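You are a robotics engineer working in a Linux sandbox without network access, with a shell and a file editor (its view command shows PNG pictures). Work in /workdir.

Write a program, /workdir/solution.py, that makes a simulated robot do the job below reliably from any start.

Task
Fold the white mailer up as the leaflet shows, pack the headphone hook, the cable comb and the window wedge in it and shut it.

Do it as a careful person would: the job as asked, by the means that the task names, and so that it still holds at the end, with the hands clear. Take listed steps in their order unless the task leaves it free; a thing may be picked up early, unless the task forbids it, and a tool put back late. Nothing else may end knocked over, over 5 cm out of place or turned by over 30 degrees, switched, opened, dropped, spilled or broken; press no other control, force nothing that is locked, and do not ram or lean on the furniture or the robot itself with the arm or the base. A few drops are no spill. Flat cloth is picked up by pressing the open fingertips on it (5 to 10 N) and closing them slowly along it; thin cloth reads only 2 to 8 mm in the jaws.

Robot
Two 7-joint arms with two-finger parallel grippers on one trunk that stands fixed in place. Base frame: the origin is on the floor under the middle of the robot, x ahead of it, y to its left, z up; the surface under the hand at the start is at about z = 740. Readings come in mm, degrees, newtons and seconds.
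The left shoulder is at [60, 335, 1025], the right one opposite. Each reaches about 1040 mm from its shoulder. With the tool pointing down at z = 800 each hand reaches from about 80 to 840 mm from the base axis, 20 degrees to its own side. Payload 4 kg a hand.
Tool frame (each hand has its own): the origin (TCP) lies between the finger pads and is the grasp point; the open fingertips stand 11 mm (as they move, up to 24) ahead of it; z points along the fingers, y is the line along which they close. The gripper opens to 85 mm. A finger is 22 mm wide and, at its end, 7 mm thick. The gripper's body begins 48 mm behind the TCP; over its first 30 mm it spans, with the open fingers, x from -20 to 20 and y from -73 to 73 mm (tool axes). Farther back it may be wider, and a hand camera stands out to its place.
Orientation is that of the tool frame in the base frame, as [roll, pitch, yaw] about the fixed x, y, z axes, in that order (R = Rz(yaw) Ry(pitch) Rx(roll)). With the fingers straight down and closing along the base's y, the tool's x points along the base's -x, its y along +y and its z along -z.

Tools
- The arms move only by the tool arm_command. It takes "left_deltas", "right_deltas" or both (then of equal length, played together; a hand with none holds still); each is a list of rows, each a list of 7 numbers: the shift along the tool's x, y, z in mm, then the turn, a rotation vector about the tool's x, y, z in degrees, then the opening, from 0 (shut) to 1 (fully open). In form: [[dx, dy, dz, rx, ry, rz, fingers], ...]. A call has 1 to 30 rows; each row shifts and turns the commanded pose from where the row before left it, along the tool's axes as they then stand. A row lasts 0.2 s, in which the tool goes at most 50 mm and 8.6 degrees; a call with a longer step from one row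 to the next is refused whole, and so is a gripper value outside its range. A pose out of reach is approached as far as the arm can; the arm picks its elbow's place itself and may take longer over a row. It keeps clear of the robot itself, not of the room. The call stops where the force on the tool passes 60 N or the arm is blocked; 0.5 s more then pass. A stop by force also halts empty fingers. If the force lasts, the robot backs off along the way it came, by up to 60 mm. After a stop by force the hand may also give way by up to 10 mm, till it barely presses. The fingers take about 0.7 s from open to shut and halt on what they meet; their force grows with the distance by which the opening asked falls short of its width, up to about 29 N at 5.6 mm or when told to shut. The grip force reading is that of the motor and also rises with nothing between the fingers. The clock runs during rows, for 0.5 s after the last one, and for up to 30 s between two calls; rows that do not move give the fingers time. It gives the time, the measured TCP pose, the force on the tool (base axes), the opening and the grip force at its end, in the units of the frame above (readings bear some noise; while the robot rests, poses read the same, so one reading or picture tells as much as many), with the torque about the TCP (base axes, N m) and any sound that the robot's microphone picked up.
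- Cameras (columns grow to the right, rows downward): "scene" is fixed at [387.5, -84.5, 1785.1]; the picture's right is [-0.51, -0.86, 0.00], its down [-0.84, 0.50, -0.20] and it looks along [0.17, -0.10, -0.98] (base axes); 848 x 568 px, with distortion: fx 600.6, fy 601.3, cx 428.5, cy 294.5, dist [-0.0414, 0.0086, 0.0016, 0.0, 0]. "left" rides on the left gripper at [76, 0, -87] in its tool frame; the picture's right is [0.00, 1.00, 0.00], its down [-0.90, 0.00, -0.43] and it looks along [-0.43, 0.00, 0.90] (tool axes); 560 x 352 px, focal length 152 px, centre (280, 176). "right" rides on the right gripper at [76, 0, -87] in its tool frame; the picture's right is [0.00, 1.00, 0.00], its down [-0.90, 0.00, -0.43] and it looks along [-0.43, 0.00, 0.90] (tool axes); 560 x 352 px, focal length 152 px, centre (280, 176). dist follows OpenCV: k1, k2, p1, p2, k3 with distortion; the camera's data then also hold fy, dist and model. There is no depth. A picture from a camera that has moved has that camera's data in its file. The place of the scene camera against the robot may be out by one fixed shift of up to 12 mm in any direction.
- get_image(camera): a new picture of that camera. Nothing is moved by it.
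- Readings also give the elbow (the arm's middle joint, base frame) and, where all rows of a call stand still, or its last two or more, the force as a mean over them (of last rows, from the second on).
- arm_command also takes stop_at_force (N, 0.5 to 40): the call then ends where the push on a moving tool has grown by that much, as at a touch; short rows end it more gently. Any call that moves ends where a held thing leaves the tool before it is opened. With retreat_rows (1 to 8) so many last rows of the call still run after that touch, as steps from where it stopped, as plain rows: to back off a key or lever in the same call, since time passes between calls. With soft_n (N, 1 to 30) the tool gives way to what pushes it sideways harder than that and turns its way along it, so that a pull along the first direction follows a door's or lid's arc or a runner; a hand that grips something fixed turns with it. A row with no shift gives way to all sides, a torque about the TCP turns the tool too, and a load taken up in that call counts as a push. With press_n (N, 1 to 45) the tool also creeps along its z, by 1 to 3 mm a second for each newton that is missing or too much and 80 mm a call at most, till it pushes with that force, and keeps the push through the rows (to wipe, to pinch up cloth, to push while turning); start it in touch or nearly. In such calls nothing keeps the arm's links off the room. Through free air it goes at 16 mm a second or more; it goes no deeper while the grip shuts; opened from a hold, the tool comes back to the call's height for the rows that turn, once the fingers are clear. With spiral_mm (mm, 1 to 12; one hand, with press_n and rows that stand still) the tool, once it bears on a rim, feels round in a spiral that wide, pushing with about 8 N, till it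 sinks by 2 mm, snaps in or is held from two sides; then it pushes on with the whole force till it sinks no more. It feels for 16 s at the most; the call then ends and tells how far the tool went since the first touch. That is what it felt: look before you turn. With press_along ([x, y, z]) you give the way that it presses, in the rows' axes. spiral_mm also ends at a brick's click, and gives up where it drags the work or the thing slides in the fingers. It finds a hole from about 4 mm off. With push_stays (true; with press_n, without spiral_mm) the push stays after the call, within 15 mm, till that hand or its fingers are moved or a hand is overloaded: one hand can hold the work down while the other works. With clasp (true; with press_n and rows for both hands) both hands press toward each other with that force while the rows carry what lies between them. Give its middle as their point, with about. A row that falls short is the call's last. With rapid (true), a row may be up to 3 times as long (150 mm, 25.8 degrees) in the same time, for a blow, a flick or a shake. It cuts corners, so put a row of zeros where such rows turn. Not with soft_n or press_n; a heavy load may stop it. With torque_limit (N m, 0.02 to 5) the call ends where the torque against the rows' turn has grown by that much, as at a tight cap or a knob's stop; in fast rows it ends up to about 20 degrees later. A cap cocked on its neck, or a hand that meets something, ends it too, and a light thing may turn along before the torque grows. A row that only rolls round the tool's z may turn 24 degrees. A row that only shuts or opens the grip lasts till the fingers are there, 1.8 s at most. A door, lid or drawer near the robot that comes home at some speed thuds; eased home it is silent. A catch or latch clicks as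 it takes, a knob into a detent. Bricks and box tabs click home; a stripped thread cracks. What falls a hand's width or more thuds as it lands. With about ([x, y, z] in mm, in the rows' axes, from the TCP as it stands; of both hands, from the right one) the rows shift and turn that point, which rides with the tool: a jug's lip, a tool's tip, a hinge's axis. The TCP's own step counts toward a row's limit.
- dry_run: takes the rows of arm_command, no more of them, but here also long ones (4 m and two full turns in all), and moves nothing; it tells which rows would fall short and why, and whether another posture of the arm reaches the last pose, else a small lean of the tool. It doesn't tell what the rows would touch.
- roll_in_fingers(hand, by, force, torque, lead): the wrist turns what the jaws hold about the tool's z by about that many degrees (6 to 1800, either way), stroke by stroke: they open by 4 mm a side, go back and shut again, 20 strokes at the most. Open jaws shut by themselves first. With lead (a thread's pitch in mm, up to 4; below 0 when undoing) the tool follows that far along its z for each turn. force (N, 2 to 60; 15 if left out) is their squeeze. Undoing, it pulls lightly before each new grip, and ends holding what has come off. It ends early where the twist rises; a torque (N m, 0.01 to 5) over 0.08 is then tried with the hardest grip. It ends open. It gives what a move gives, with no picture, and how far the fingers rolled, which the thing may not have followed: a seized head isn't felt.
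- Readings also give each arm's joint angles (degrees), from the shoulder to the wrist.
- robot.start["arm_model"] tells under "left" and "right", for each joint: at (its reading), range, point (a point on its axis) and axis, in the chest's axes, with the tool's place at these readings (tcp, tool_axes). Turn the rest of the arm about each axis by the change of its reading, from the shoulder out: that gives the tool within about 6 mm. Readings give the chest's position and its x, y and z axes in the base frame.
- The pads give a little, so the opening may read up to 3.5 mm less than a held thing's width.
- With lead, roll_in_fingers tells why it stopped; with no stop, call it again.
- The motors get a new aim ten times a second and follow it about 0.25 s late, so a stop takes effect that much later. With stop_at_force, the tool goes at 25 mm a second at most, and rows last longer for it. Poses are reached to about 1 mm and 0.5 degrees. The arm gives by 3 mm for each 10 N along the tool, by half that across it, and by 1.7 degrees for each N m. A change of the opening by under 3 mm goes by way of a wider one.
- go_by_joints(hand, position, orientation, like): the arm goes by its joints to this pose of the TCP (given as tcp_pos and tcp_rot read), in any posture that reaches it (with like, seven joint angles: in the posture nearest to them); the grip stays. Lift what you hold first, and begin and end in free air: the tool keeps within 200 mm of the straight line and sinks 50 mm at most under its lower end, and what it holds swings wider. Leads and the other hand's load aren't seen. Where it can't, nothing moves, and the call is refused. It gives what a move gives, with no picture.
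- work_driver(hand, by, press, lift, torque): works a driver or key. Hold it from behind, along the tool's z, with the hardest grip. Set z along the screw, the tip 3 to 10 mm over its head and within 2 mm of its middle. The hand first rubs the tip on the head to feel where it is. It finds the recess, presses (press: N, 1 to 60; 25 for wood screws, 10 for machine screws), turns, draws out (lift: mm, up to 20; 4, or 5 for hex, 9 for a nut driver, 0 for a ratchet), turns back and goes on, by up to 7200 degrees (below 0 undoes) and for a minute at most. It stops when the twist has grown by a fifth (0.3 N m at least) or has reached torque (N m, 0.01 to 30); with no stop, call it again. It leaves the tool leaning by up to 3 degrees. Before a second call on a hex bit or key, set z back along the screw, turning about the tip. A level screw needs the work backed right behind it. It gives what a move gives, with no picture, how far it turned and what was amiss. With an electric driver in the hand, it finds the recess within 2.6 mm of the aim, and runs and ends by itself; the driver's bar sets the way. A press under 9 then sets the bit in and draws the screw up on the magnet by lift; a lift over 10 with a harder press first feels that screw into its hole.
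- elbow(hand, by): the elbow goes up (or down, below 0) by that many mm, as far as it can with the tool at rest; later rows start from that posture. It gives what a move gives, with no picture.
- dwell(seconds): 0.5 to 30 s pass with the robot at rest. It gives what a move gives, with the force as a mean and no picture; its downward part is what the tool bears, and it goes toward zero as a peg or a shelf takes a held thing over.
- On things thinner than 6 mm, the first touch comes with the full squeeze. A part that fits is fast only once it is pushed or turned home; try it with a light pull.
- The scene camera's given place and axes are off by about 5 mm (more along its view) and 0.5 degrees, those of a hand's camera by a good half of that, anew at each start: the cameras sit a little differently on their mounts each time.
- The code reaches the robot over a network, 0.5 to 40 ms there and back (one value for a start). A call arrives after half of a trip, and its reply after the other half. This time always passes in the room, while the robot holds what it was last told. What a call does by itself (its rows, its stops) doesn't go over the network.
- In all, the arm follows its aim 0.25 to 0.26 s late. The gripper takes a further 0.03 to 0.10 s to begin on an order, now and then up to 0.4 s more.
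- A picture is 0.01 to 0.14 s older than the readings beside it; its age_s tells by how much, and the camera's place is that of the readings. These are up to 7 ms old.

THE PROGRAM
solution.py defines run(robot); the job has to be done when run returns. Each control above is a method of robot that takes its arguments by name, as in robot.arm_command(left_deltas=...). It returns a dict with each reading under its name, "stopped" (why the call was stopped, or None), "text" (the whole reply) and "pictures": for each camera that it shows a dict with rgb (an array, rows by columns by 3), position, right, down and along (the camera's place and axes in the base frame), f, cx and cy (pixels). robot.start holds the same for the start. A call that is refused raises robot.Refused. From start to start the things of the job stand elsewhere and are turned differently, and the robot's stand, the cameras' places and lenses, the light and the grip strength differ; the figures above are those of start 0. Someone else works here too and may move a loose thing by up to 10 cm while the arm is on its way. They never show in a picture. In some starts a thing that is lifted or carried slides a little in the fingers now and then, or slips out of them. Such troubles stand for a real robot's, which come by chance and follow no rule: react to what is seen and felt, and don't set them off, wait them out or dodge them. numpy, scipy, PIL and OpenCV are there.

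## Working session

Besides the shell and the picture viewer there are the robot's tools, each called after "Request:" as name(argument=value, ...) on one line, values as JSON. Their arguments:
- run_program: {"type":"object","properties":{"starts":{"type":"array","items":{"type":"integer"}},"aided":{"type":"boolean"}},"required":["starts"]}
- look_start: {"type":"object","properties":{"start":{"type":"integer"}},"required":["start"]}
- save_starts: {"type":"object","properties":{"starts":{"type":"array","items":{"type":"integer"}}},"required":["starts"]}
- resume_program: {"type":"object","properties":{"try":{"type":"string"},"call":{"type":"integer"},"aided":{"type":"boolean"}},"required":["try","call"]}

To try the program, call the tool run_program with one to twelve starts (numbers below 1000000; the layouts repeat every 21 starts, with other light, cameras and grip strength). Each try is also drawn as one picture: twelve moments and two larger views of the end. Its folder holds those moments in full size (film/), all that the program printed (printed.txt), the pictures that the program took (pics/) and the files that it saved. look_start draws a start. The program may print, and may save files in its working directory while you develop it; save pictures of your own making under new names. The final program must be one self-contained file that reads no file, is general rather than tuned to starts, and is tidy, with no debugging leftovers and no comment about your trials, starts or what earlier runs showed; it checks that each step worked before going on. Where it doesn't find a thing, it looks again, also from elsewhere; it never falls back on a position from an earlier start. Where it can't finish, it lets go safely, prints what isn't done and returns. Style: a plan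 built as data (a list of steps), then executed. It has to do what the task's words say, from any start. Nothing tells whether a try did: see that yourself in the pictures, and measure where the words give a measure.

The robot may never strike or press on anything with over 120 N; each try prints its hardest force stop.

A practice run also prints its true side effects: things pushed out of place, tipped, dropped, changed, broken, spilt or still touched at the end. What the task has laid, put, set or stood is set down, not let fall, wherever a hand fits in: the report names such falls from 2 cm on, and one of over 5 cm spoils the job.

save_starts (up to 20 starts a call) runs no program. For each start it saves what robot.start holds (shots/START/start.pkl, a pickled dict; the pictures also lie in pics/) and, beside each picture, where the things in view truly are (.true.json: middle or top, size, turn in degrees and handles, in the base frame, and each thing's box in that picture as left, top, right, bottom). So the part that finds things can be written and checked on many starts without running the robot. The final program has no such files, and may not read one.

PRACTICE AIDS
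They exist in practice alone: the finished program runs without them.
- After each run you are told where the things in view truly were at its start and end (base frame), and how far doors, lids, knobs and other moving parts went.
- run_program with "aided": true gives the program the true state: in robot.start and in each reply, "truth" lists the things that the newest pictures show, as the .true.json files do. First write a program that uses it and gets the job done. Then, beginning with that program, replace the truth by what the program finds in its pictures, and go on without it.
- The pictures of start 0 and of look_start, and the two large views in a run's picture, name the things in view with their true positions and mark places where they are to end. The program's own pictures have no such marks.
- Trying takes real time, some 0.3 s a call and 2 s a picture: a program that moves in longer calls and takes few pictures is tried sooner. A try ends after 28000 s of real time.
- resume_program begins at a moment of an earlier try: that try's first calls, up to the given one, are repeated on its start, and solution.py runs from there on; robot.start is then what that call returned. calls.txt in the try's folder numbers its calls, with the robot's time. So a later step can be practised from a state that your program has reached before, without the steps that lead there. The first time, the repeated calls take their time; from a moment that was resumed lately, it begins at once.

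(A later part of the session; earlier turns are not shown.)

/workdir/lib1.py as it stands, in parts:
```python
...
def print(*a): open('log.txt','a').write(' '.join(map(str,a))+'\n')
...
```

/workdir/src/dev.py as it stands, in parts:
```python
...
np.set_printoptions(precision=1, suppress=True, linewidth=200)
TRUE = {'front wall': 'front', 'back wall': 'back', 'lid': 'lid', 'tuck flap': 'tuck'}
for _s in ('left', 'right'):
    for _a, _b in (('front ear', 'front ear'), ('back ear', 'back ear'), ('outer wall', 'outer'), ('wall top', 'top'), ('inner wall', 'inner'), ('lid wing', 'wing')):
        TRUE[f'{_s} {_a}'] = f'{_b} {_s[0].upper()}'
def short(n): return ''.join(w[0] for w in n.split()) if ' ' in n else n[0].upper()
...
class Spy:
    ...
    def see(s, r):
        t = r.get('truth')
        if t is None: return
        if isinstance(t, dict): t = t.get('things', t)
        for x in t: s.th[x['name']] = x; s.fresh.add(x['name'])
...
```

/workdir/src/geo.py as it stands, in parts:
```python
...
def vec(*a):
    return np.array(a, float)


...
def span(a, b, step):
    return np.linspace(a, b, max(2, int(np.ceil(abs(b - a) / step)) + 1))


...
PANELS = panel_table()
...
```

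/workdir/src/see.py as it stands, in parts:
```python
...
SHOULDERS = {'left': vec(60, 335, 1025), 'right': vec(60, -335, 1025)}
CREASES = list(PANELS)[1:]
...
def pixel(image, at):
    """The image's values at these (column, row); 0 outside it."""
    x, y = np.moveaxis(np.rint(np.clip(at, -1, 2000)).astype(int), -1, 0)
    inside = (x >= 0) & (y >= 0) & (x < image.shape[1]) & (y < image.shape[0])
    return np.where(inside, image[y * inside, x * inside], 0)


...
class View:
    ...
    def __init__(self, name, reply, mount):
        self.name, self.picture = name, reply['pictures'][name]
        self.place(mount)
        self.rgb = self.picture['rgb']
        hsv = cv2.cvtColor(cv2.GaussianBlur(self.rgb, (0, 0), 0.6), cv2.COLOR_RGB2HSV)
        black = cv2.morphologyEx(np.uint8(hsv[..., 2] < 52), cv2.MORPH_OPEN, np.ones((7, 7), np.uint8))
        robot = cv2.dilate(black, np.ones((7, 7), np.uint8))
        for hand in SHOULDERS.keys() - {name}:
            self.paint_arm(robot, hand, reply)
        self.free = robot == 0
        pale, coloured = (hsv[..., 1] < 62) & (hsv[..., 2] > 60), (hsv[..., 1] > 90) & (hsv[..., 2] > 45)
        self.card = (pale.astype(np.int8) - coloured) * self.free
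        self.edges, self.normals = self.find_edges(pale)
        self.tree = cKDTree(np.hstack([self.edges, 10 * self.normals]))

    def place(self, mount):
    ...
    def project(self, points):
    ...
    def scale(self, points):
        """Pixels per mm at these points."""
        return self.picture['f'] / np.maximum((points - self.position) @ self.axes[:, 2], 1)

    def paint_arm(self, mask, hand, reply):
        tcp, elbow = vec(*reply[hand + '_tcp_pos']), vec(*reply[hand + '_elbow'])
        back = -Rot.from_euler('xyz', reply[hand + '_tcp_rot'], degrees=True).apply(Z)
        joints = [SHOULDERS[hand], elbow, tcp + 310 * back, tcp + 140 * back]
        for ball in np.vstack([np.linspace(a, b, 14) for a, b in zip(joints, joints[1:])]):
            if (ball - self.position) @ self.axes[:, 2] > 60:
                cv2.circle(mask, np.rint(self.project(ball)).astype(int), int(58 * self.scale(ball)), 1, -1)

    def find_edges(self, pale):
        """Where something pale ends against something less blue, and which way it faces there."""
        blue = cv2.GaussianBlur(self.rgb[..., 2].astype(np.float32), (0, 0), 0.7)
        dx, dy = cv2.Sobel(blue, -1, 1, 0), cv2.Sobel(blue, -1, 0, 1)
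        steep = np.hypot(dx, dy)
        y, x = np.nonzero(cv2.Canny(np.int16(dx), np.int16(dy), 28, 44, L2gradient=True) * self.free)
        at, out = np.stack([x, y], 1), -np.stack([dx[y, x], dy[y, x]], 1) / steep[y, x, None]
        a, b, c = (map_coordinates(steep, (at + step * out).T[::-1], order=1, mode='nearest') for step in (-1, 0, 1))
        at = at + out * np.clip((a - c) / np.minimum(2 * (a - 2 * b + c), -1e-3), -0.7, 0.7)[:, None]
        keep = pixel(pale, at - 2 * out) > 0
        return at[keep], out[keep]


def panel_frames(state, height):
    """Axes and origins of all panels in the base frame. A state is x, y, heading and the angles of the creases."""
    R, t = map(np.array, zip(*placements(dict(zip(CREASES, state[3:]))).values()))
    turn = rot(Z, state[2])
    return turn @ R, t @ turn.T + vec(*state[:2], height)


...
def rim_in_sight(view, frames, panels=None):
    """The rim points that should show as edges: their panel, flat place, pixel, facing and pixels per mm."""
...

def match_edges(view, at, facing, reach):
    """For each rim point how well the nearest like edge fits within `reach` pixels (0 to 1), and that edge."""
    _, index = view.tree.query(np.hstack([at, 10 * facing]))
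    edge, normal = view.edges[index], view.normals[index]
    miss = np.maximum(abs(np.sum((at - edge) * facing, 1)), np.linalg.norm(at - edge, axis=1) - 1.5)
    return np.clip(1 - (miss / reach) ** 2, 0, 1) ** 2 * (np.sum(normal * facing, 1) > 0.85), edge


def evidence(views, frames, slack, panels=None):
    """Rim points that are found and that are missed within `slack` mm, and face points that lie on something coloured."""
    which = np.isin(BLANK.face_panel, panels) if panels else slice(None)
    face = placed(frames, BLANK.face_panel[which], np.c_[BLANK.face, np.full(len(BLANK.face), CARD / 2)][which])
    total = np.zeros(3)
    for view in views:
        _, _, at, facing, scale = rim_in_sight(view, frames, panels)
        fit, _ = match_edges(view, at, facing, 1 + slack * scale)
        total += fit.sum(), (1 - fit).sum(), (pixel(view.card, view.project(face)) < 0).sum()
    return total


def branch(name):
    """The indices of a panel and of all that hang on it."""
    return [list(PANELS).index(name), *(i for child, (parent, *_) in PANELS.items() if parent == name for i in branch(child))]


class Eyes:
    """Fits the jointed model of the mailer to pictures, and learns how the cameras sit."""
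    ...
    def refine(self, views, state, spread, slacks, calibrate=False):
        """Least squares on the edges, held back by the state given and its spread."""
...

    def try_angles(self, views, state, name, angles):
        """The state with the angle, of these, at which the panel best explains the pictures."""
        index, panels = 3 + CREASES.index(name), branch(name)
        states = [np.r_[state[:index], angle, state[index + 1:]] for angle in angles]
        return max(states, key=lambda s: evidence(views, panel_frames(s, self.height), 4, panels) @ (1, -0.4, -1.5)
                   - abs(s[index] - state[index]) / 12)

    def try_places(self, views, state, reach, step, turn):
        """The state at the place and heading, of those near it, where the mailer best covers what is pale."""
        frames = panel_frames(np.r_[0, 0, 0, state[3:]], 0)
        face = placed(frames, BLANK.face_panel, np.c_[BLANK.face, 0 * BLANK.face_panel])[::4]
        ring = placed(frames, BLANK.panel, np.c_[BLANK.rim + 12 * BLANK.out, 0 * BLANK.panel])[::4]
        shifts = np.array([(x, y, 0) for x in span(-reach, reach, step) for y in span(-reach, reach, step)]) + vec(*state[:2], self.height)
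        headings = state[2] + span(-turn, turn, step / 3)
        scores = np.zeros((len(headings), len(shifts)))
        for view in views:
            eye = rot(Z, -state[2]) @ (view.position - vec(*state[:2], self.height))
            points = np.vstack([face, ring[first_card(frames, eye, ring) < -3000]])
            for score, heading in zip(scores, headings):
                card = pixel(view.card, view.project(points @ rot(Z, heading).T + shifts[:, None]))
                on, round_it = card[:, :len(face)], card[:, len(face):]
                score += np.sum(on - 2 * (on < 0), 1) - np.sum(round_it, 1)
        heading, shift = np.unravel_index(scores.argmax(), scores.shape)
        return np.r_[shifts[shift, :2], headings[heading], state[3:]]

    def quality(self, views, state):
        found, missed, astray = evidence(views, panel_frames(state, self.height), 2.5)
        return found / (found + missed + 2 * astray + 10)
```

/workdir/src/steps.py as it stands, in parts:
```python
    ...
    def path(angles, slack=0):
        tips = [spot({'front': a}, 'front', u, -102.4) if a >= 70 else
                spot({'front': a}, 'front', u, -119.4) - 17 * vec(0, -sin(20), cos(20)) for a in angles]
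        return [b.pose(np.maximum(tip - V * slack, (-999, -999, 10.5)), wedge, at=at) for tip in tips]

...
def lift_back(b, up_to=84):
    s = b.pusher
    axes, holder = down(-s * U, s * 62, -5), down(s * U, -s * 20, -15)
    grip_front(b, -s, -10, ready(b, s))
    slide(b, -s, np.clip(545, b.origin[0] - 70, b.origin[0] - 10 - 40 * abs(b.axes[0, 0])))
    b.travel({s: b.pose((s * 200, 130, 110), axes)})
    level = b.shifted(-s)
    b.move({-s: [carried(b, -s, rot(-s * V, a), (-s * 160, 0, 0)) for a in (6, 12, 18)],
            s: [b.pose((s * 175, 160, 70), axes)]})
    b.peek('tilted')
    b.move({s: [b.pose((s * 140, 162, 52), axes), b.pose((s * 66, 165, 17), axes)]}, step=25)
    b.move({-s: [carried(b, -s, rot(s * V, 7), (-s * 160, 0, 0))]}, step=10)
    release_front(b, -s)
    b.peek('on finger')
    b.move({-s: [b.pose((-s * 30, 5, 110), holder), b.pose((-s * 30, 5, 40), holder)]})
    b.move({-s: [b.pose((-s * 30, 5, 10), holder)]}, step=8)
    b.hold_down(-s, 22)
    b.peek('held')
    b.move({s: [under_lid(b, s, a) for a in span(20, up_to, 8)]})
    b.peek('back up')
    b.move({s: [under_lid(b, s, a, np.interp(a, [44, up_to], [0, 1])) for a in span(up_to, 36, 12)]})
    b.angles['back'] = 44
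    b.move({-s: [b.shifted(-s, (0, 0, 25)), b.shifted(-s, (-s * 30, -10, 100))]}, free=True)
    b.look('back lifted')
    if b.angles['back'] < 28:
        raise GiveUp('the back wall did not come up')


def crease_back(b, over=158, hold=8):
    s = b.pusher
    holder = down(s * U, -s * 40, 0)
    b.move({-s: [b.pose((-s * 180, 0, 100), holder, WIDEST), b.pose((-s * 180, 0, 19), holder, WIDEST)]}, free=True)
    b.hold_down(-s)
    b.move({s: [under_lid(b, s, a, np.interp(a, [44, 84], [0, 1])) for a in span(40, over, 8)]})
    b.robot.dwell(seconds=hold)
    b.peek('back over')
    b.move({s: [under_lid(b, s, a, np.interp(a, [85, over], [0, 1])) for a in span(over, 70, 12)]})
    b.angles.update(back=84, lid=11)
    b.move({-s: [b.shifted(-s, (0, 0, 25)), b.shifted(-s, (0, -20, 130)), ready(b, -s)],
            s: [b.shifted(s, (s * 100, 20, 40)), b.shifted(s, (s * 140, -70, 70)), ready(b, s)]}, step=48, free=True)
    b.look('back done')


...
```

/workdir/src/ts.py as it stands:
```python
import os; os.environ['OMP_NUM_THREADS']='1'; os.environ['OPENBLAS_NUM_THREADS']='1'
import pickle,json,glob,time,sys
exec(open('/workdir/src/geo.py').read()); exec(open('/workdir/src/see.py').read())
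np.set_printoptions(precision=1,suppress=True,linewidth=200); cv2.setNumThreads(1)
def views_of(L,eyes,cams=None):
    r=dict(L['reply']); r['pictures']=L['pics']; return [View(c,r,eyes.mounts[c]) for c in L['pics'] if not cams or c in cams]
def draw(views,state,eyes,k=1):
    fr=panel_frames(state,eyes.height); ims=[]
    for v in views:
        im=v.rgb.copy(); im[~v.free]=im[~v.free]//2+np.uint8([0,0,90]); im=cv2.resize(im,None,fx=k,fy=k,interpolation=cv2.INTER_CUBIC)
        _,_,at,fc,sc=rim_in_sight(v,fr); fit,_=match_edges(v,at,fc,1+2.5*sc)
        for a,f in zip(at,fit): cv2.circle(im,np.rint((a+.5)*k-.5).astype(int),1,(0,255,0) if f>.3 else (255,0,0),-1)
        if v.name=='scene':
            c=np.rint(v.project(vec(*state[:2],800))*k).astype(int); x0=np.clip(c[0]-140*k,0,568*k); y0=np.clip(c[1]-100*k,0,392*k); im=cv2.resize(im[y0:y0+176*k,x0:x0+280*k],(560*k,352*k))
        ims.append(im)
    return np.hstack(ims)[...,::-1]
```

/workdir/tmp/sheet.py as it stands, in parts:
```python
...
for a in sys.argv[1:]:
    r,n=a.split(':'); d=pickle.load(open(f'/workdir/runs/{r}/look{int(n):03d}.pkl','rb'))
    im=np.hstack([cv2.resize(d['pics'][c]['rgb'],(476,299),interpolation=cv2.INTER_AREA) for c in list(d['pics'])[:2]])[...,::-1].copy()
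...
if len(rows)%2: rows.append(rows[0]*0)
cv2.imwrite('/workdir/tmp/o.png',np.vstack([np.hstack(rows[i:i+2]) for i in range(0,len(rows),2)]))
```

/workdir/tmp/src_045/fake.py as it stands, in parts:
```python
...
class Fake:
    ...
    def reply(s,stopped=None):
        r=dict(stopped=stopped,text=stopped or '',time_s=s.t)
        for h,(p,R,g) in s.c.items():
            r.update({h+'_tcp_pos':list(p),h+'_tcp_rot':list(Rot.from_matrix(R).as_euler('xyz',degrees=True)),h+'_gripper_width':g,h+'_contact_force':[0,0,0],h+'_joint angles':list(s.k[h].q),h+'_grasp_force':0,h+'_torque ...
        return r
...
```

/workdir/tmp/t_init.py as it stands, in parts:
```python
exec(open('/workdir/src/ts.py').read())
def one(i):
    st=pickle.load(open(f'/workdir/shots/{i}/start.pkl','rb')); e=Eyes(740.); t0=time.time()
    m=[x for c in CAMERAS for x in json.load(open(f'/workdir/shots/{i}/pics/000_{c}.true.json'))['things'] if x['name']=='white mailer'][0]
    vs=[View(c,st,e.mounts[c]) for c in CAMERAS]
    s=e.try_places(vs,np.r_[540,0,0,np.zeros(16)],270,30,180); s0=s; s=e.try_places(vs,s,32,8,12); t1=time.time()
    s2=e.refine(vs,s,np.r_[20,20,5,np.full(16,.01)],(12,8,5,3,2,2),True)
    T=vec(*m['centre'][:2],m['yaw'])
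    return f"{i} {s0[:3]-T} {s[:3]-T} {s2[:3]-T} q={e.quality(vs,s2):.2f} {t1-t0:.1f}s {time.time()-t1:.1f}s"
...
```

```bash
cd /workdir; cat > tmp/t_cal.py <<'E'
exec(open('/workdir/src/ts.py').read())
res={}
for r in sorted(glob.glob('/workdir/runs/046*')):
    Ls=[pickle.load(open(f,'rb')) for f in sorted(glob.glob(r+'/look*.pkl'))[:3]]; e=Eyes(740.)
    m=Ls[0]['truth']['white mailer']; T=vec(*m['centre'][:2],m['yaw'])
    vs=[v for L in Ls for v in views_of(L,e)]
    s=e.refine(vs,np.r_[T+(3,-3,1),np.zeros(16)],np.r_[20,20,5,np.full(16,.01)],(12,8,5,3,2,1.5,1.5),True)
    print(r[-7:],s[:3]-T,f'q={e.quality(vs,s):.2f}',*[np.round(v,1) for v in e.mounts.values()])
    fr=panel_frames(s,740.)
    for v in vs:
        if v.name=='scene': continue
        p,fl,at,fc,sc=rim_in_sight(v,fr); fit,ed=match_edges(v,at,fc,1+3*sc)
        for a,f,d,k,ok in zip(p,fl,np.sum((ed-at)*fc,1)/sc,sc,fit):
            if k>.45: res.setdefault((a,round(f[0],1),round(f[1],1)),[]).append(d if ok>0 else np.nan)
import warnings; warnings.simplefilter('ignore')
im=np.full((860,1900,3),255,np.uint8); k=4
tab={}
for (a,u,v),d in res.items():
    tab.setdefault((list(PANELS)[a].replace(' L',' R'),abs(u),v),[]).extend(d)
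last=None
for (n,u,v),d in sorted(tab.items(),key=lambda x:x[0]):
    if len(d)>=4 and (abs(np.nanmedian(d))>.7 or np.mean(np.isnan(d))>.5):
        if n!=last: print('\n'+n,end=': '); last=n
        print(f'({u:.0f},{v:.0f}){np.nanmedian(d):+.1f}',end=' ')
print(); print(np.nanmedian(np.concatenate(list(tab.values()))))
E
python3 tmp/t_cal.py
```

```text
start10 [-0.1  0.1  0.1] q=0.94 [ 0.5  0.2 -5.   0.2 -0.1 -0. ] [-1.8  1.6 -0.5 -0.  -0.3  0. ] [ 4.2 -1.9  5.7  0.  -0.2 -0.2]
start12 [ 0.4  0.1 -0.3] q=0.94 [ 1.6 -1.1  0.6  0.   0.2  0. ] [-1.9 -0.7 -2.2  0.2 -0.3 -0.1] [-1.1 -1.3  5.7 -0.2  0.   0.4]
start17 [0.2 0.6 0.3] q=0.92 [-1.7  4.9 -6.1 -0.2 -0.   0.4] [ 1.7  1.3 -6.9  0.1 -0.2 -0.2] [ 3.2  2.5  2.6 -0.4  0.3  0.2]
_start5 [ 0.2  0.1 -0.1] q=0.93 [ 2.4  2.3  6.2 -0.1  0.1  0.3] [ 2.6 -2.7 -2.6  0.1 -0.3 -0.2] [ 4.2 -2.9  7.4  0.1  0.2  0.1]
_start8 [ 0.6 -0.6 -0.3] q=0.93 [ 1.  -3.   1.1 -0.3 -0.2  0. ] [-0.8  1.9  0.4 -0.1  0.1 -0.1] [-2.7  9.5  2.9 -0.   0.6 -0.2]
_start9 [0.1 0.2 0.3] q=0.94 [-0.1 -0.3  6.3  0.1  0.3  0.2] [-2.3  1.7 -0.  -0.3  0.1 -0.1] [ 1.3  8.9  9.7 -0.4  0.2 -0. ]

back: (88,119)+1.2 (90,59)+1.2 
back ear R: (92,118)-0.7 (92,59)-0.9 
floor: (86,-42)+0.9 
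front: (4,-111)-1.0 (8,-114)-1.4 (9,-118)-1.1 (90,-117)+0.8 
front ear R: (92,-118)-0.9 (92,-59)-0.7 (97,-118)-0.9 (102,-118)-0.9 (106,-117)-0.9 (111,-117)-0.8 (116,-117)-0.8 (120,-115)-0.7 
inner R: (224,-38)+1.6 (224,-33)+1.3 (224,-28)+1.3 (224,-23)+1.1 (224,23)+1.4 (224,28)+1.0 (224,33)+1.0 (224,38)+1.2 
lid: (74,229)+0.8 (80,229)+0.7 (82,122)+0.9 (82,221)+1.1 (82,226)+0.9 
outer R: (93,-56)+nan (93,56)-2.5 (156,56)+0.8 
top R: (163,-52)-4.6 (163,52)+nan 
wing R: (96,126)+0.7 (100,129)+1.0 (105,132)+0.8 (108,134)+1.0 (118,144)+1.0 (121,148)+0.8 (124,152)+0.9 (127,156)+1.0 (130,160)+0.8 
0.0346832794898997
```

```bash
cd /workdir; cat >> src/see.py <<'E'

    def follow(self, views, expected, moved):
        """The state near the expected one that the pictures show. The panels in `moved` may stand anywhere."""
        loose = np.isin(CREASES, moved)
        state = self.refine(views, expected, np.r_[10, 10, 3, np.where(loose, 8, 1.5)], (12, 8, 5, 3))
        state[3:] = np.where(loose, state[3:], expected[3:])
        for name in np.array(CREASES)[loose]:
            state = self.try_angles(views, state, str(name), state[3 + CREASES.index(name)] + np.r_[0, -120:121:4.0])
        return self.refine(views, state, np.r_[5, 5, 2, np.where(loose, 6, 3)], (6, 4, 3, 2, 1.5))
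E
python3 - <<'E'
p='/workdir/src/see.py'; s=open(p).read()
s=s.replace("for angle in angles]\n        return max","for angle in angles if -45 < angle < 125]\n        return max")
open(p,'w').write(s)
E
cat > tmp/t_trk.py <<'E'
exec(open('/workdir/src/ts.py').read())
TRUE = {'front wall': 'front', 'back wall': 'back', 'lid': 'lid', 'tuck flap': 'tuck'}
for _s in ('left', 'right'):
    for _a, _b in (('front ear', 'front ear'), ('back ear', 'back ear'), ('outer wall', 'outer'), ('wall top', 'top'), ('inner wall', 'inner'), ('lid wing', 'wing')):
        TRUE[f'{_s} {_a}'] = f'{_b} {_s[0].upper()}'
def short(n): return ''.join(w[0] for w in n.split()) if ' ' in n else n[0].upper()
def one(r):
    fs=sorted(glob.glob(r+'/look*.pkl')); Ls=[pickle.load(open(f,'rb')) for f in fs]; e=Eyes(740.); out=[r[-11:]]
    m=Ls[0]['truth']['white mailer']; T=vec(*m['centre'][:2],m['yaw'])
    s=e.refine([v for L in Ls[:3] for v in views_of(L,e)],np.r_[T,np.zeros(16)],np.r_[20,20,5,np.full(16,.01)],(12,8,5,3,2,1.5,1.5),True)
    old={}; ts=[]
    for f,L in list(zip(fs,Ls))[3:]:
        if len(L['pics'])<3 or 'white mailer' not in L['truth']: continue
        pa,o,ax=L['prior']; t0=time.time(); vs=views_of(L,e)
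        ch=[n for n in CREASES if abs(pa.get(n,0)-old.get(n,0))>.01]
        exp=np.r_[o[:2],np.degrees(np.arctan2(ax[1,0],ax[0,0])),[pa.get(n,0) if n in ch else s[3+i] for i,n in enumerate(CREASES)]]; old=L['angles']
        if L['label']=='dragged': exp=e.try_places(vs,e.try_places(vs,exp,120,20,50),24,8,10)
        mv=ch+(['back','lid'] if exp[4]>10 else [])+(['wing L','wing R','back ear L','back ear R'] if L['label'] in('back lifted','back done') else [])
        if 'ALL' in os.environ: mv=CREASES
        s=e.follow(vs,exp,mv); q=e.quality(vs,s); ts.append(time.time()-t0)
        m=L['truth']['white mailer']; T=vec(*m['centre'][:2],m['yaw']); d=s[:3]-T
        bad=[f"{short(v)}={s[3+CREASES.index(v)]:.0f}/{L['truth']['white mailer '+k]['now']:.0f}" for k,v in TRUE.items() if 'white mailer '+k in L['truth'] and abs(s[3+CREASES.index(v)]-L['truth']['white mailer '+k]['now'])>(4 if v[:3] not in('top','inn') else 9)]
        if bad or abs(d).max()>1.3 or q<.6: out.append(f"{f[-7:-4]} {L['label']} {d} q={q:.2f} "+' '.join(bad))
        pickle.dump((e.mounts,s),open(f.replace('look','fit'),'wb'))
    out.append(f'n={len(ts)} t={np.mean(ts):.1f}'); return '\n'.join(out)
from multiprocessing import Pool
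for o in Pool(2).imap(one,[r for a in sys.argv[1:] for r in sorted(glob.glob('/workdir/runs/'+a+'*'))]): print(o)
E
cat > tmp/fit.py <<'E'
exec(open('/workdir/src/ts.py').read())
rows=[]
for a in sys.argv[1:]:
    r,n=a.split(':'); L=pickle.load(open(f'/workdir/runs/{r}/look{int(n):03d}.pkl','rb')); e=Eyes(740.)
    e.mounts,s=L['fit'] if 'fit' in L and not os.path.exists(f'/workdir/runs/{r}/fit{int(n):03d}.pkl') else pickle.load(open(f'/workdir/runs/{r}/fit{int(n):03d}.pkl','rb'))
    im=draw(views_of(L,e),s,e).copy(); cv2.putText(im,f"{a} {L['label']}",(5,20),0,.6,(0,255,255),2); rows.append(im)
w=max(r.shape[1] for r in rows)
cv2.imwrite('/workdir/tmp/o.png',np.vstack([np.pad(r,((0,0),(0,w-r.shape[1]),(0,0))) for r in rows]))
E
time python3 tmp/t_trk.py 046
```

```text
046_start10
n=3 t=0.3
046_start12
n=4 t=0.3
046_start17
052 slid [-0.3  0.2 -0.1] q=0.68 F=104/90
074 back lifted [-9.9 -2.7 -3.7] q=0.22 F=103/72 B=113/40 L=5/1 beL=5/-0 beR=37/0 wR=68/16
086 back done [40.6 -8.5 13. ] q=0.07 wL=33/1 feR=3/-1 beR=73/-1 wR=87/-21
093 slid [-0.7  0.2 -0.4] q=0.30 F=122/90 B=123/69 L=123/-18 feR=4/-1 beR=73/-1 wR=87/-21
101 spread [-0.1  0.1 -0.1] q=0.55 B=70/65 L=66/-18 beL=20/-1 wL=33/1 beR=73/-1
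119 ears done [-0.5 -0.1  0.1] q=0.53 B=75/61 L=-42/-18 beL=20/-1 wL=32/1 feR=83/89 beR=62/87
128 spread [-0.4  0.5  0.1] q=0.65 beL=20/-1 feR=83/89 beR=62/87 wR=87/-21
146 ears done [-0.2  0.7  0.1] q=0.64 feR=83/89 beR=62/87 wR=87/-21
155 slid [ 0.2  0.5 -0.2] q=0.55 feR=83/89 beR=62/87
168 side done [ 0.3  1.1 -0.3] q=0.54 beR=62/87
176 slid [ 0.2  0.8 -0. ] q=0.48 beR=62/87
198 inner bent [0.3 0.6 0.4] q=0.41 beR=62/87 oR=-15/0
205 back upright [0.4 0.9 0.4] q=0.42 B=45/51 beR=62/87 oR=-15/0 iR=-22/0
227 latched [ 0.2 -0.2  0.7] q=0.42 beR=62/83 oR=-5/-0 tR=91/1 iR=92/0 wR=88/-22
233 side held [-0.1  0.5  0.5] q=0.58 F=88/79 beR=62/89 oR=-6/-0 tR=90/1 iR=90/0 wR=88/-22
260 latched [ 3.6  0.7 -1.9] q=0.45 oL=97/-3 tL=88/0 iL=92/0 beR=62/95 oR=-6/3 tR=89/1 iR=90/0
266 walls done [ 47.8 -35.8  -3.4] q=0.05 beL=89/75 oL=97/0 tL=88/-0 iL=92/-0 wL=25/1 beR=62/69 oR=-6/0 tR=89/1 iR=90/1
306 packed [-0.   0.9 -0. ] q=0.46 beL=89/75 oL=96/0 tL=88/-0 iL=92/-0 wL=25/1 oR=-4/0 tR=88/1 iR=89/1
330 packed [0.2 0.8 0. ] q=0.40 F=88/79 beL=89/75 oL=95/0 tL=88/-0 iL=92/-0 tR=88/1 iR=89/1
354 packed [0.2 0.7 0. ] q=0.38 F=88/79 beL=88/75 oL=94/0 tL=88/-0 iL=92/-0 tR=88/1 iR=88/1
361 wall pressed [-0.1  0.5 -0.1] q=0.38 F=87/79 beL=88/75 oL=95/0 tL=88/-0 iL=92/-0 wL=24/1
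n=24 t=0.5
/046_start5
075 back lifted [-8.5  2.3  3.4] q=0.27 F=86/72 B=114/38 L=-5/1 beL=12/1 wL=30/16
086 back done [-0.1 -0.3  0.3] q=0.64 wL=65/0 wR=47/0
093 slid [-0.2  0.5  0.2] q=0.58 L=60/10 wR=47/0
101 spread [ 0.  -0.4 -0.1] q=0.69 F=82/71 wL=65/0
119 ears done [-0.5  0.4  0. ] q=0.62 F=82/69 wL=65/0 feR=30/90
128 spread [0.5 0.9 0.1] q=0.66 F=83/68 feR=30/90 wR=47/0
146 ears done [-0.6 -0.   0.1] q=0.64 F=81/69 feR=30/90 wR=47/0
155 slid [ 0.3  0.8 -0.1] q=0.57 feR=30/90 wR=46/0
168 side done [-0.2  0.8  0.1] q=0.57 feR=30/86 wR=46/0
176 slid [-0.3  0.4  0.1] q=0.52 wL=65/0 feR=30/86
198 inner bent [-0.1 -0.   0. ] q=0.49 wL=65/0 feR=30/90
205 back upright [-0.4  0.3 -0.1] q=0.53 wL=65/0 feR=30/90
224 latched [0.7 0.  0.4] q=0.33 feR=30/90 oR=99/90 wR=47/1
230 side held [-0.8  0.8  0.3] q=0.54 feR=30/90 oR=98/90 wR=47/-0
257 latched [0.9 0.5 0.5] q=0.25 oL=-4/0 tL=94/1 wL=65/0 beR=84/90 oR=98/90 wR=47/-0
262 walls done [ 0.3  0.7 -0.1] q=0.45 tL=92/1 iL=88/1 wL=65/0 beR=84/90 oR=97/90 wR=47/-0
286 packed [ 0.6 -0.4 -0.2] q=0.39 tL=91/1 iL=87/1 wL=65/0 beR=82/90 oR=97/90 wR=47/-0
310 packed [0.6 0.  0.1] q=0.40 tL=91/1 iL=87/1 wL=65/0 beR=82/90 wR=47/-0
334 packed [ 0.6 -0.3  0. ] q=0.39 tL=91/1 iL=87/1 wL=65/0 beR=83/90 wR=47/-0
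341 wall pressed [0.2 1.4 0.1] q=0.41 feL=93/102 tL=91/1 iL=87/1 wL=65/0
355 tuck done [-9.5  1.4 -0.1] q=0.15 B=82/88 feL=93/102 tL=92/1 iL=87/1 wL=65/0 wR=47/-0
365 wing done [49.8 -9.1 19.9] q=0.08 B=123/89 feL=93/106 tL=92/1 iL=87/1 wL=65/0 wR=27/1
373 wall pressed [ 0.3 -0.1  0.1] q=0.41 wL=65/0 wR=27/1
383 wing done [ 0.2 -0.4 -0. ] q=0.43 beR=82/90 wR=26/1
407 shut [0.3 0.8 0.2] q=0.48 L=113/71 T=82/-5 wR=26/-76
411 end [ 0.  -0.7  0.2] q=0.44 T=82/-5 tL=92/1 iL=87/1 wR=26/-52
n=30 t=0.6
/046_start8
117 front done [-0.1 -0.3 -0.2] q=0.75 F=92/79
146 back lifted [-7.5  6.4 11.3] q=0.10 F=89/72 B=110/39 L=3/-8 beL=-3/1 wL=-3/16 beR=-7/-0
157 back done [ 0.5 -0.5  0.5] q=0.64 wL=45/11 wR=43/1
164 slid [ 1.2 -0.2 -0.1] q=0.63 L=63/15 wL=45/11 wR=43/1
172 spread [-0.3 -1.2 -0.4] q=0.63 L=97/14 wL=45/11 beR=-11/-6
190 ears done [-0.   0.1 -0.5] q=0.62 B=70/65 L=80/14 wL=45/11 feR=117/88
199 spread [-0.3 -0.4 -0.4] q=0.68 L=95/14 feR=117/88 wR=45/1
217 ears done [ 0.2 -0.4 -0.3] q=0.59 L=95/14 feR=117/88 wR=45/1
226 slid [-0.2 -0.1 -0.3] q=0.59 F=104/90 L=91/14 feR=117/88 wR=45/1
239 side done [ 0.3 -0.7 -0.5] q=0.59 F=104/90 L=89/14 feR=117/88 wR=45/1
247 slid [-0.1 -0.5 -0.4] q=0.54 F=104/90 B=74/69 L=86/14 wL=45/12 feR=117/88
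269 inner bent [-0.1 -3.5  0.1] q=0.60 F=105/90 B=76/71 L=83/14 beL=87/91 wL=45/12 feR=117/88
276 back upright [ 0.  -4.3 -0.2] q=0.60 F=105/90 L=63/16 beL=87/91 wL=45/12 feR=117/88 iR=39/54
295 latched [ 0.2  2.2 -0.5] q=0.50 F=105/89 beL=87/91 feR=117/90 oR=114/90 wR=44/1
301 side held [ 0.4 -0.6  0.1] q=0.41 F=105/89 B=43/84 L=47/-6 beL=86/91 feR=117/90 oR=114/90 wR=44/-1
328 latched [1.2 0.4 0.6] q=0.38 B=55/84 L=35/-5 feL=94/90 beL=85/89 oL=124/89 tL=99/72 iL=87/101 wL=44/12 feR=117/90 oR=114/90 wR=44/-1
n=27 t=0.4
/046_start9
074 back lifted [-6.5 -1.7 -3.7] q=0.19 F=88/73 B=115/38 beL=10/-1 beR=9/1 wR=5/15
085 back done [1.3 0.5 0.1] q=0.70 
100 spread [ 1.7 -0.   0.3] q=0.68 F=122/72
118 ears done [ 1.3 -0.1 -0.1] q=0.64 F=123/66 feR=82/87
127 spread [ 1.4  0.1 -0.1] q=0.63 F=123/66 feR=82/87 oR=-4/0
145 ears done [ 0.6  0.3 -0.3] q=0.66 F=124/68 feL=74/90 feR=82/87
154 slid [0.9 0.6 0. ] q=0.67 feL=74/90 feR=82/87
167 side done [ 0.2  0.1 -0.3] q=0.67 feL=74/90 feR=82/87
175 slid [ 1.  -0.1  0.1] q=0.61 feL=74/90 feR=81/87
197 inner bent [1.2 0.  0.4] q=0.62 feL=74/90 feR=81/87
204 back upright [ 1.   0.4 -0.4] q=0.59 feL=74/90 feR=81/87
223 latched [ 1.   0.8 -0.5] q=0.45 feL=74/90 feR=81/90 beR=85/90 oR=125/90
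229 side held [ 0.8  0.8 -0.3] q=0.61 feR=81/90 beR=85/90 oR=124/90 wR=9/0
254 latched [ 1.1 -0.8  1.4] q=0.31 feL=74/90 oL=109/90 feR=81/90 beR=85/90 oR=124/90 wR=9/1
259 walls done [ 1.5  0.1 -0.2] q=0.52 feL=73/90 beL=85/90 oL=109/90 feR=81/90 beR=85/90 oR=124/90 tR=97/88
n=20 t=0.6
real	0m31.416s
user	0m56.649s
sys	0m1.062s
```

```bash
cd /workdir; cat > tmp/fit.py <<'E'
exec(open('/workdir/src/ts.py').read())
rows=[]
for a in sys.argv[1:]:
    r,n=a.split(':'); L=pickle.load(open(f'/workdir/runs/{r}/look{int(n):03d}.pkl','rb')); e=Eyes(740.)
    e.mounts,s=L['fit'] if 'fit' in L and not os.path.exists(f'/workdir/runs/{r}/fit{int(n):03d}.pkl') else pickle.load(open(f'/workdir/runs/{r}/fit{int(n):03d}.pkl','rb'))
    vs=views_of(L,e)
    if 'T' in os.environ:
        m=L['truth']['white mailer']; s=e.refine(vs,np.r_[m['centre'][:2],m['yaw'],[L['angles'].get(k,0) for k in CREASES]],np.r_[.5,.5,.5,np.full(16,1.)],(3,2))
    im=draw(vs,s,e).copy(); cv2.putText(im,f"{a} {L['label']} {e.quality(vs,s):.2f}",(5,20),0,.6,(0,255,255),2); rows.append(im)
w=max(r.shape[1] for r in rows)
cv2.imwrite('/workdir/tmp/o.png',np.vstack([np.pad(r,((0,0),(0,w-r.shape[1]),(0,0))) for r in rows]))
E
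T=1 python3 tmp/fit.py 046_start9:74 046_start9:118 046_start9:259 046_start5:86
```

```text
(no output)
```

View /workdir/tmp/o.png

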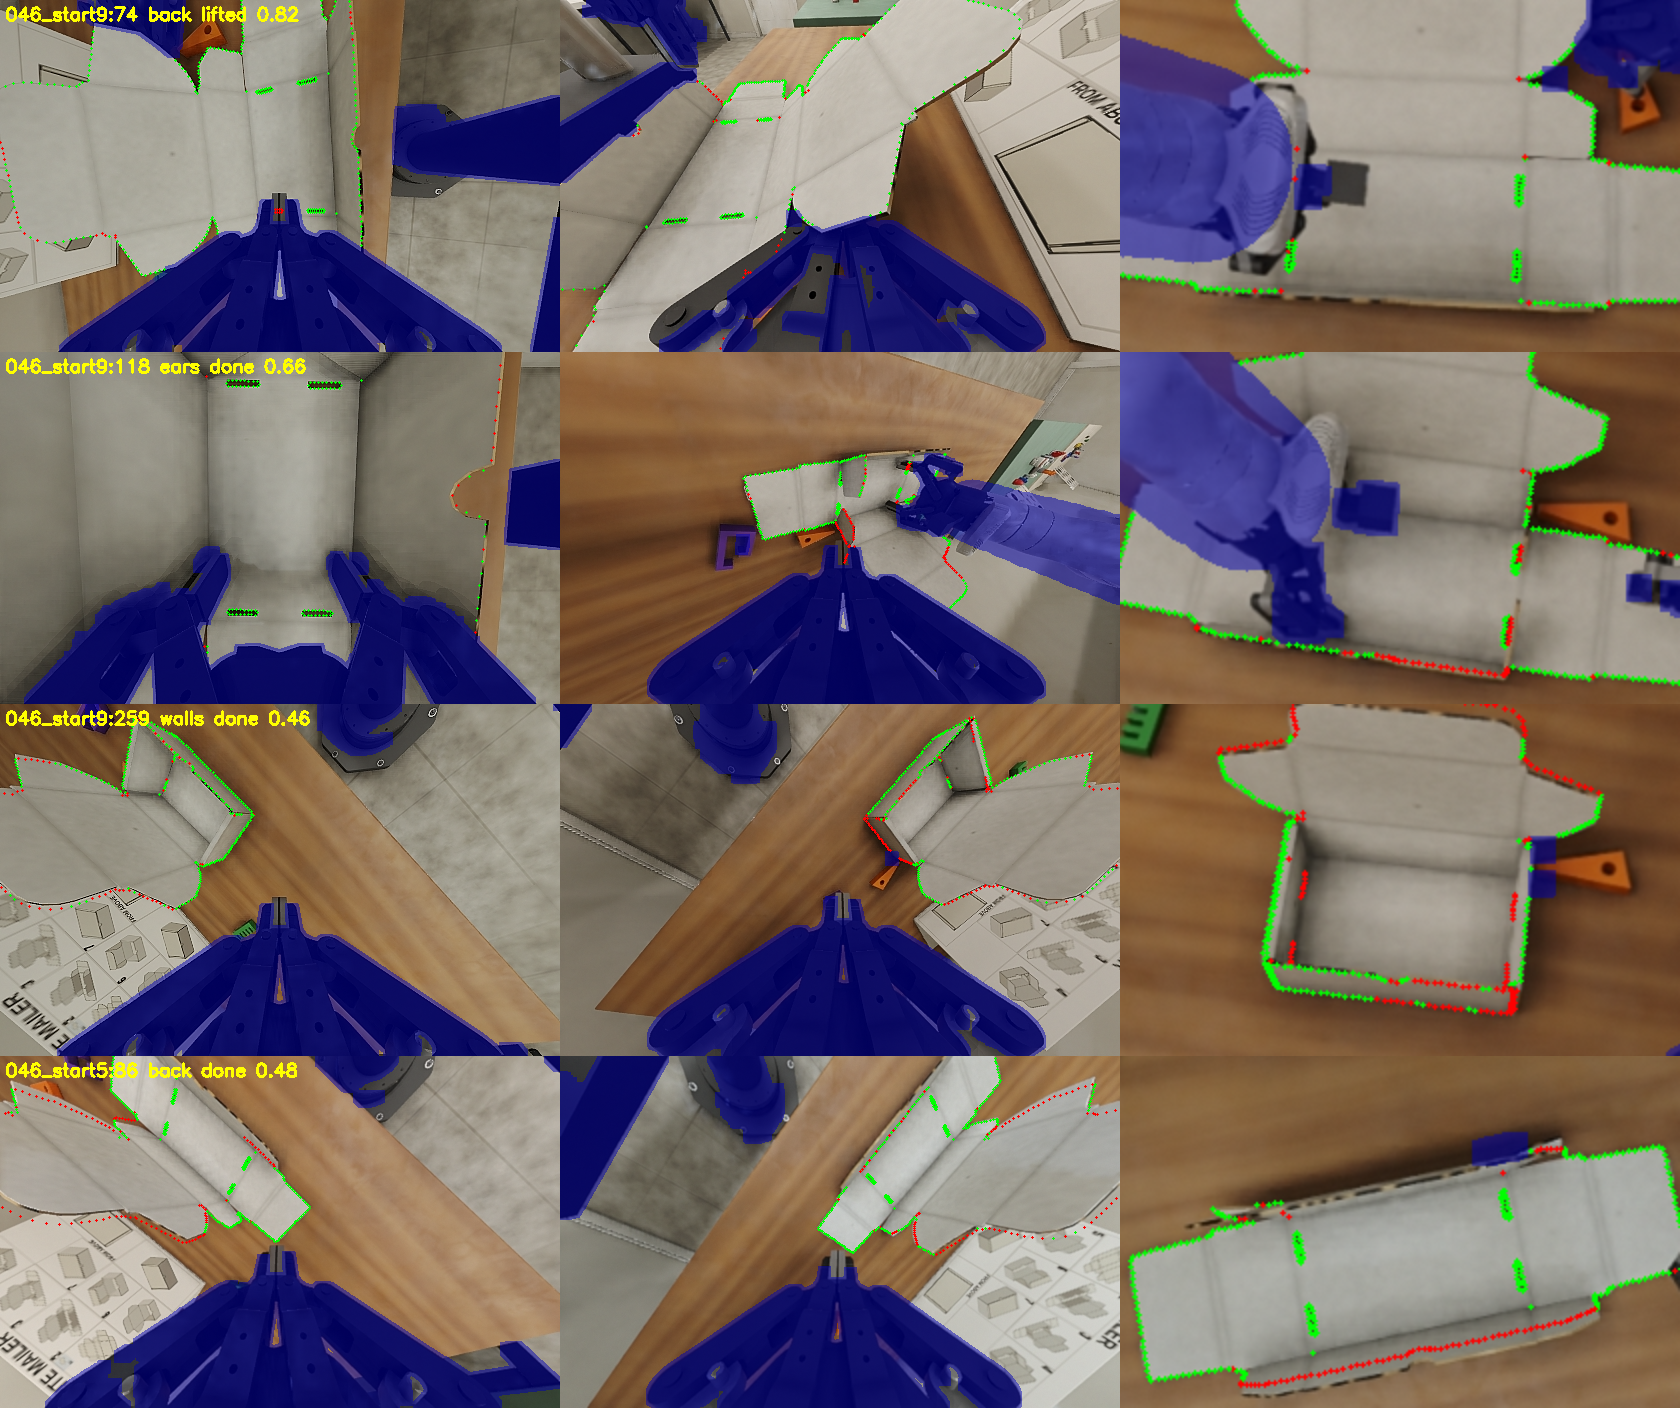

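```bash
cd /workdir; python3 - <<'E'
p='src/see.py'; s=open(p).read()
s=s.replace('''        self.edges, self.normals = self.find_edges(pale)
        self.tree = cKDTree(np.hstack([self.edges, 10 * self.normals]))
''','''        self.edges, self.normals, self.edge_map = self.find_edges(pale)
''')
s=s.replace('''        joints = [SHOULDERS[hand], elbow, tcp + 310 * back, tcp + 140 * back]
        for ball in np.vstack([np.linspace(a, b, 14) for a, b in zip(joints, joints[1:])]):
            if (ball - self.position) @ self.axes[:, 2] > 60:
                cv2.circle(mask, np.rint(self.project(ball)).astype(int), int(58 * self.scale(ball)), 1, -1)
''','''        joints = [(*SHOULDERS[hand], 60), (*elbow, 58), (*tcp - 310 * z, 52), (*tcp - 150 * z, 64),
                  (*tcp - 100 * z + 76 * x, 26), (*tcp - 80 * z, 44)]
        for *ball, radius in np.vstack([np.linspace(a, b, 14) for a, b in zip(joints, joints[1:])]):
            if (ball - self.position) @ self.axes[:, 2] > 60:
                cv2.circle(mask, np.rint(self.project(ball)).astype(int), int(radius * self.scale(ball)), 1, -1)
''')
s=s.replace("back = -Rot.from_euler('xyz', reply[hand + '_tcp_rot'], degrees=True).apply(Z)","x, _, z = Rot.from_euler('xyz', reply[hand + '_tcp_rot'], degrees=True).as_matrix().T")
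s=s.replace('''        """Where something pale ends against something less blue, and which way it faces there."""
        blue = cv2.GaussianBlur(self.rgb[..., 2].astype(np.float32), (0, 0), 0.7)
        dx, dy = cv2.Sobel(blue, -1, 1, 0), cv2.Sobel(blue, -1, 0, 1)''','''        """Where something pale ends against something darker or browner, which way it faces there, and a map of these."""
        white = cv2.GaussianBlur(np.float32(self.rgb @ vec(-0.7, 0, 1.5)), (0, 0), 0.8)
        dx, dy = cv2.Sobel(white, -1, 1, 0), cv2.Sobel(white, -1, 0, 1)''')
s=s.replace('''        keep = pixel(pale, at - 2 * out) > 0
        return at[keep], out[keep]
''','''        keep = (pixel(pale, at - 2 * out) | pixel(pale, at - 3.5 * out)) > 0
        numbers = np.zeros(pale.shape, int)
        for shift in (1, 0):
            numbers[y[keep], np.maximum(x[keep] - shift, 0)] = np.nonzero(keep)[0]
        out[0] = 0
        return at, out, numbers
''')
old=s[s.index("def match_edges"):s.index("def evidence")]
new='''def match_edges(view, at, facing, reach):
    """For each rim point how well the nearest like edge across it fits within `reach` pixels (0 to 1), and that edge."""
    steps = np.linspace(-1, 1, 2 * int(min(reach.max(initial=1), 20) / 0.7) + 3) * np.minimum(reach, 20)[:, None]
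    index = pixel(view.edge_map, at[:, None] + steps[..., None] * facing[:, None])
    miss = np.einsum('nki,ni->nk', view.edges[index] - at[:, None], facing) / reach[:, None]
    fit = np.clip(1 - miss ** 2, 0, 1) ** 2 * (np.einsum('nki,ni->nk', view.normals[index], facing) > 0.88)
    best = np.arange(len(at)), fit.argmax(1)
    return fit[best], view.edges[index[best]]


'''
s=s.replace(old,new)
old=s[s.index("    def try_angles"):s.index("    def try_places")]
new='''    def try_angles(self, views, state, name):
        """The state with the angle at which this panel, with what hangs on it, best explains the pictures."""
        index, panels = 3 + CREASES.index(name), branch(name)
        step = {'back': 2, 'lid': 3}.get(name, 6)
        states = [np.r_[state[:index], angle, state[index + 1:]] for angle in span(-30, 114, step)]
        return max(states, key=lambda s: evidence(views, panel_frames(s, self.height), 6, panels) @ WORTH)

'''
s=s.replace(old,new)
old=s[s.index("    def follow"):]
new='''    def follow(self, views, expected, moved):
        """The state near the expected one that the pictures show. The panels in `moved` may stand anywhere."""
        loose = np.isin(CREASES, moved)
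        spread = np.r_[10, 10, 3, np.where(loose, 7, 1.5)]

        def worth(state):
            return evidence(views, panel_frames(state, self.height), 3) @ WORTH - abs(state - expected)[3:].sum() / 5

        state = self.refine(views, expected, spread, (15, 12, 9, 6, 4, 3, 2))
        for name in (name for name in CREASES if name in moved):
            other = self.try_angles(views, state, name)
            if abs(other - state).max() > 4:
                state = max(state, self.refine(views, other, spread, (8, 5, 3, 2)), key=worth)
        return state
'''
s=s.replace(old,new)
s=s.replace("SLOTS =","WORTH = vec(1, -0.12, -1.5)\nSLOTS =")
open(p,'w').write(s)
E
sed -i '/cKDTree/d' src/geo.py; time python3 tmp/t_trk.py 046
```

```text
046_start10
n=3 t=0.2
046_start12
053 slid [-0.6 -0.1 -0.1] q=0.77 F=113/90
n=4 t=0.3
046_start17
052 slid [-0.3  0.2 -0.1] q=0.70 F=105/90
074 back lifted [-10.   -0.2  -3. ] q=0.22 F=103/72 L=5/1 beR=-17/0 wR=47/16
086 back done [35.8 -2.9 10.5] q=0.09 wL=12/1 beR=-27/-1 wR=46/-21
093 slid [-0.2  0.6 -0.4] q=0.42 F=117/90 B=54/69 L=4/-18 beR=-27/-1 wR=46/-21
101 spread [ 0.5 -0.1  0.1] q=0.56 F=116/73 beL=28/-1 wL=11/1 beR=-27/-1
119 ears done [-0.1 -0.2  0.1] q=0.60 F=116/70 L=-14/-18 beL=28/-1 wL=10/1
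128 spread [-0.2  0.5  0. ] q=0.54 F=116/69 beL=28/-1 wR=46/-21
146 ears done [-0.1  0.6  0.1] q=0.53 F=116/69 wR=46/-21
155 slid [ 0.1  0.4 -0.3] q=0.58 
168 side done [ 0.2  1.  -0.4] q=0.58 
176 slid [ 0.3  0.6 -0.1] q=0.57 F=102/89
198 inner bent [0.1 0.4 0.4] q=0.56 F=101/90
205 back upright [0.1 0.7 0.3] q=0.51 F=101/90 iR=23/0
227 latched [-0.  -0.5  0.7] q=0.45 F=102/90 oR=-5/-0 tR=95/1 iR=87/0 wR=47/-22
233 side held [0.5 0.4 0.7] q=0.53 F=101/79 oR=-5/-0 tR=94/1 iR=87/0 wR=47/-22
260 latched [ 3.7  0.6 -1.6] q=0.33 oL=89/-3 tL=90/0 iL=90/0 beR=86/95 oR=-4/3 tR=94/1 iR=87/0
266 walls done [ 49.2 -27.6  -1.9] q=0.04 beL=89/75 oL=89/0 tL=90/-0 iL=90/-0 beR=86/69 oR=-4/0 tR=94/1 iR=87/1
306 packed [0.4 0.7 0.1] q=0.36 beL=89/75 oL=89/0 tL=90/-0 iL=90/-0 beR=86/69 oR=-4/0 tR=93/1 iR=86/1
330 packed [0.1 0.5 0.2] q=0.35 F=102/79 beL=89/75 oL=89/0 tL=90/-0 iL=90/-0 beR=86/69 oR=-4/0 tR=93/1 iR=86/1
354 packed [0.4 0.5 0.1] q=0.33 F=103/79 beL=89/75 oL=89/0 tL=90/-0 iL=90/-0 beR=86/69 tR=93/1 iR=86/1
361 wall pressed [0.6 0.4 0. ] q=0.30 F=103/79 beL=89/75 oL=90/0 tL=90/-0 iL=90/-0 beR=86/69
n=24 t=0.7
/046_start5
053 slid [-0.9 -0.   0.1] q=0.73 F=113/90
075 back lifted [-6.9 -0.1  2.2] q=0.26 F=113/72 B=28/38 beL=-3/1 wL=-3/16
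093 slid [0.1 0.8 0.1] q=0.66 F=101/90
119 ears done [-0.4  0.3  0. ] q=0.72 feR=84/90
128 spread [0.5 0.8 0.1] q=0.77 feR=84/90
146 ears done [-0.2 -0.1  0.1] q=0.71 feR=84/90
155 slid [ 0.4  0.8 -0.1] q=0.68 F=98/90 feR=84/90
198 inner bent [0.  0.3 0.1] q=0.65 feR=84/90
205 back upright [-0.5  0.2 -0.1] q=0.57 feR=84/90
224 latched [0.2 0.1 0.1] q=0.33 B=103/86 feR=84/90 oR=114/90
230 side held [-0.9  0.9  0.2] q=0.61 feR=84/90 oR=114/90
257 latched [0.7 0.5 0.2] q=0.34 oL=-5/0 tL=92/1 oR=114/90
262 walls done [ 0.2  0.5 -0.2] q=0.63 tL=92/1 iL=91/1 oR=114/90
286 packed [ 0.5 -0.7 -0.3] q=0.52 tL=91/1 iL=91/1 oR=114/90
310 packed [ 0.2  0.3 -0.2] q=0.54 tL=91/1 iL=90/1 oR=114/90
334 packed [ 0.2 -0.4 -0.2] q=0.51 tL=90/1 iL=90/1 oR=114/90
341 wall pressed [-0.2  1.  -0.1] q=0.53 feL=92/102 tL=90/1 iL=90/1
355 tuck done [ 0.2  0.8 -0.1] q=0.52 feL=92/102 tL=91/1 iL=90/1
365 wing done [42.7 -6.9 17.6] q=0.05 B=116/89 L=18/4 feL=92/106 tL=90/1 iL=90/1 wR=100/1
373 wall pressed [ 0.   0.1 -0. ] q=0.32 B=80/89 L=22/4 T=116/50 oR=114/90 wR=100/1
383 wing done [-0.1 -0.5 -0.3] q=0.39 B=75/84 L=13/0 T=116/50 beR=85/90 oR=114/90 wR=100/1
407 shut [-0.2  1.   0. ] q=0.45 L=81/71 T=90/-5 oR=114/90 wR=100/-76
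411 end [ 0.1  0.8 -0.1] q=0.41 T=90/-5 tL=90/1 iL=89/1 oR=114/90 wR=100/-52
n=30 t=0.7
/046_start8
117 front done [-0.2 -0.4 -0.2] q=0.70 F=91/79
124 slid [-0.3 -0.9  0.3] q=0.79 F=113/90
146 back lifted [-9.2  2.6  6.2] q=0.17 F=113/72 beL=-28/1 wL=90/16 beR=4/-0
157 back done [ 1.4 -0.6  0.4] q=0.68 
190 ears done [ 0.1 -0.1 -0.3] q=0.71 feR=82/88
199 spread [-0.1 -0.5 -0.2] q=0.79 feR=82/88
217 ears done [ 0.5 -0.2 -0.2] q=0.73 feR=82/88
226 slid [ 0.4 -0.1 -0.2] q=0.71 feR=82/88
239 side done [ 0.9 -0.7 -0.4] q=0.71 feR=82/88
247 slid [ 0.4 -0.4 -0.4] q=0.65 feR=82/88
269 inner bent [ 0.4 -0.2 -0.1] q=0.68 feR=82/88
276 back upright [ 0.4 -0.7 -0.4] q=0.69 feR=82/88 iR=38/54
295 latched [ 0.6  0.2 -0.4] q=0.44 feR=83/90 oR=114/90
301 side held [ 0.3 -0.6  0.1] q=0.66 feR=83/90 oR=114/90
328 latched [ 1.1 -1.5 -0. ] q=0.47 oL=114/89 tL=94/72 feR=83/90 oR=114/90
n=27 t=0.5
/046_start9
052 slid [-0.2  0.1  0.3] q=0.69 F=113/89
074 back lifted [ 0.2  0.2 -0. ] q=0.58 F=113/73
085 back done [1.8 0.5 0.1] q=0.67 
100 spread [ 1.3 -0.1  0.3] q=0.69 F=83/72
118 ears done [ 0.4 -0.1 -0.2] q=0.59 F=83/66
127 spread [-0.3  0.3 -0.4] q=0.60 F=83/66
145 ears done [ 0.   0.3 -0.4] q=0.64 F=83/68
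204 back upright [ 0.9  0.4 -0.4] q=0.60 
223 latched [ 1.1  1.2 -0.8] q=0.42 oR=115/90
229 side held [ 0.7  0.7 -0.4] q=0.60 oR=115/90 wR=8/0
254 latched [ 0.  -1.2  1.2] q=0.35 oL=111/90 oR=115/90 wR=8/1
259 walls done [ 1.2  0.3 -0.3] q=0.52 oL=111/90 oR=115/90 tR=98/88
n=20 t=0.6
real	0m36.213s
user	1m8.409s
sys	0m0.425s
```

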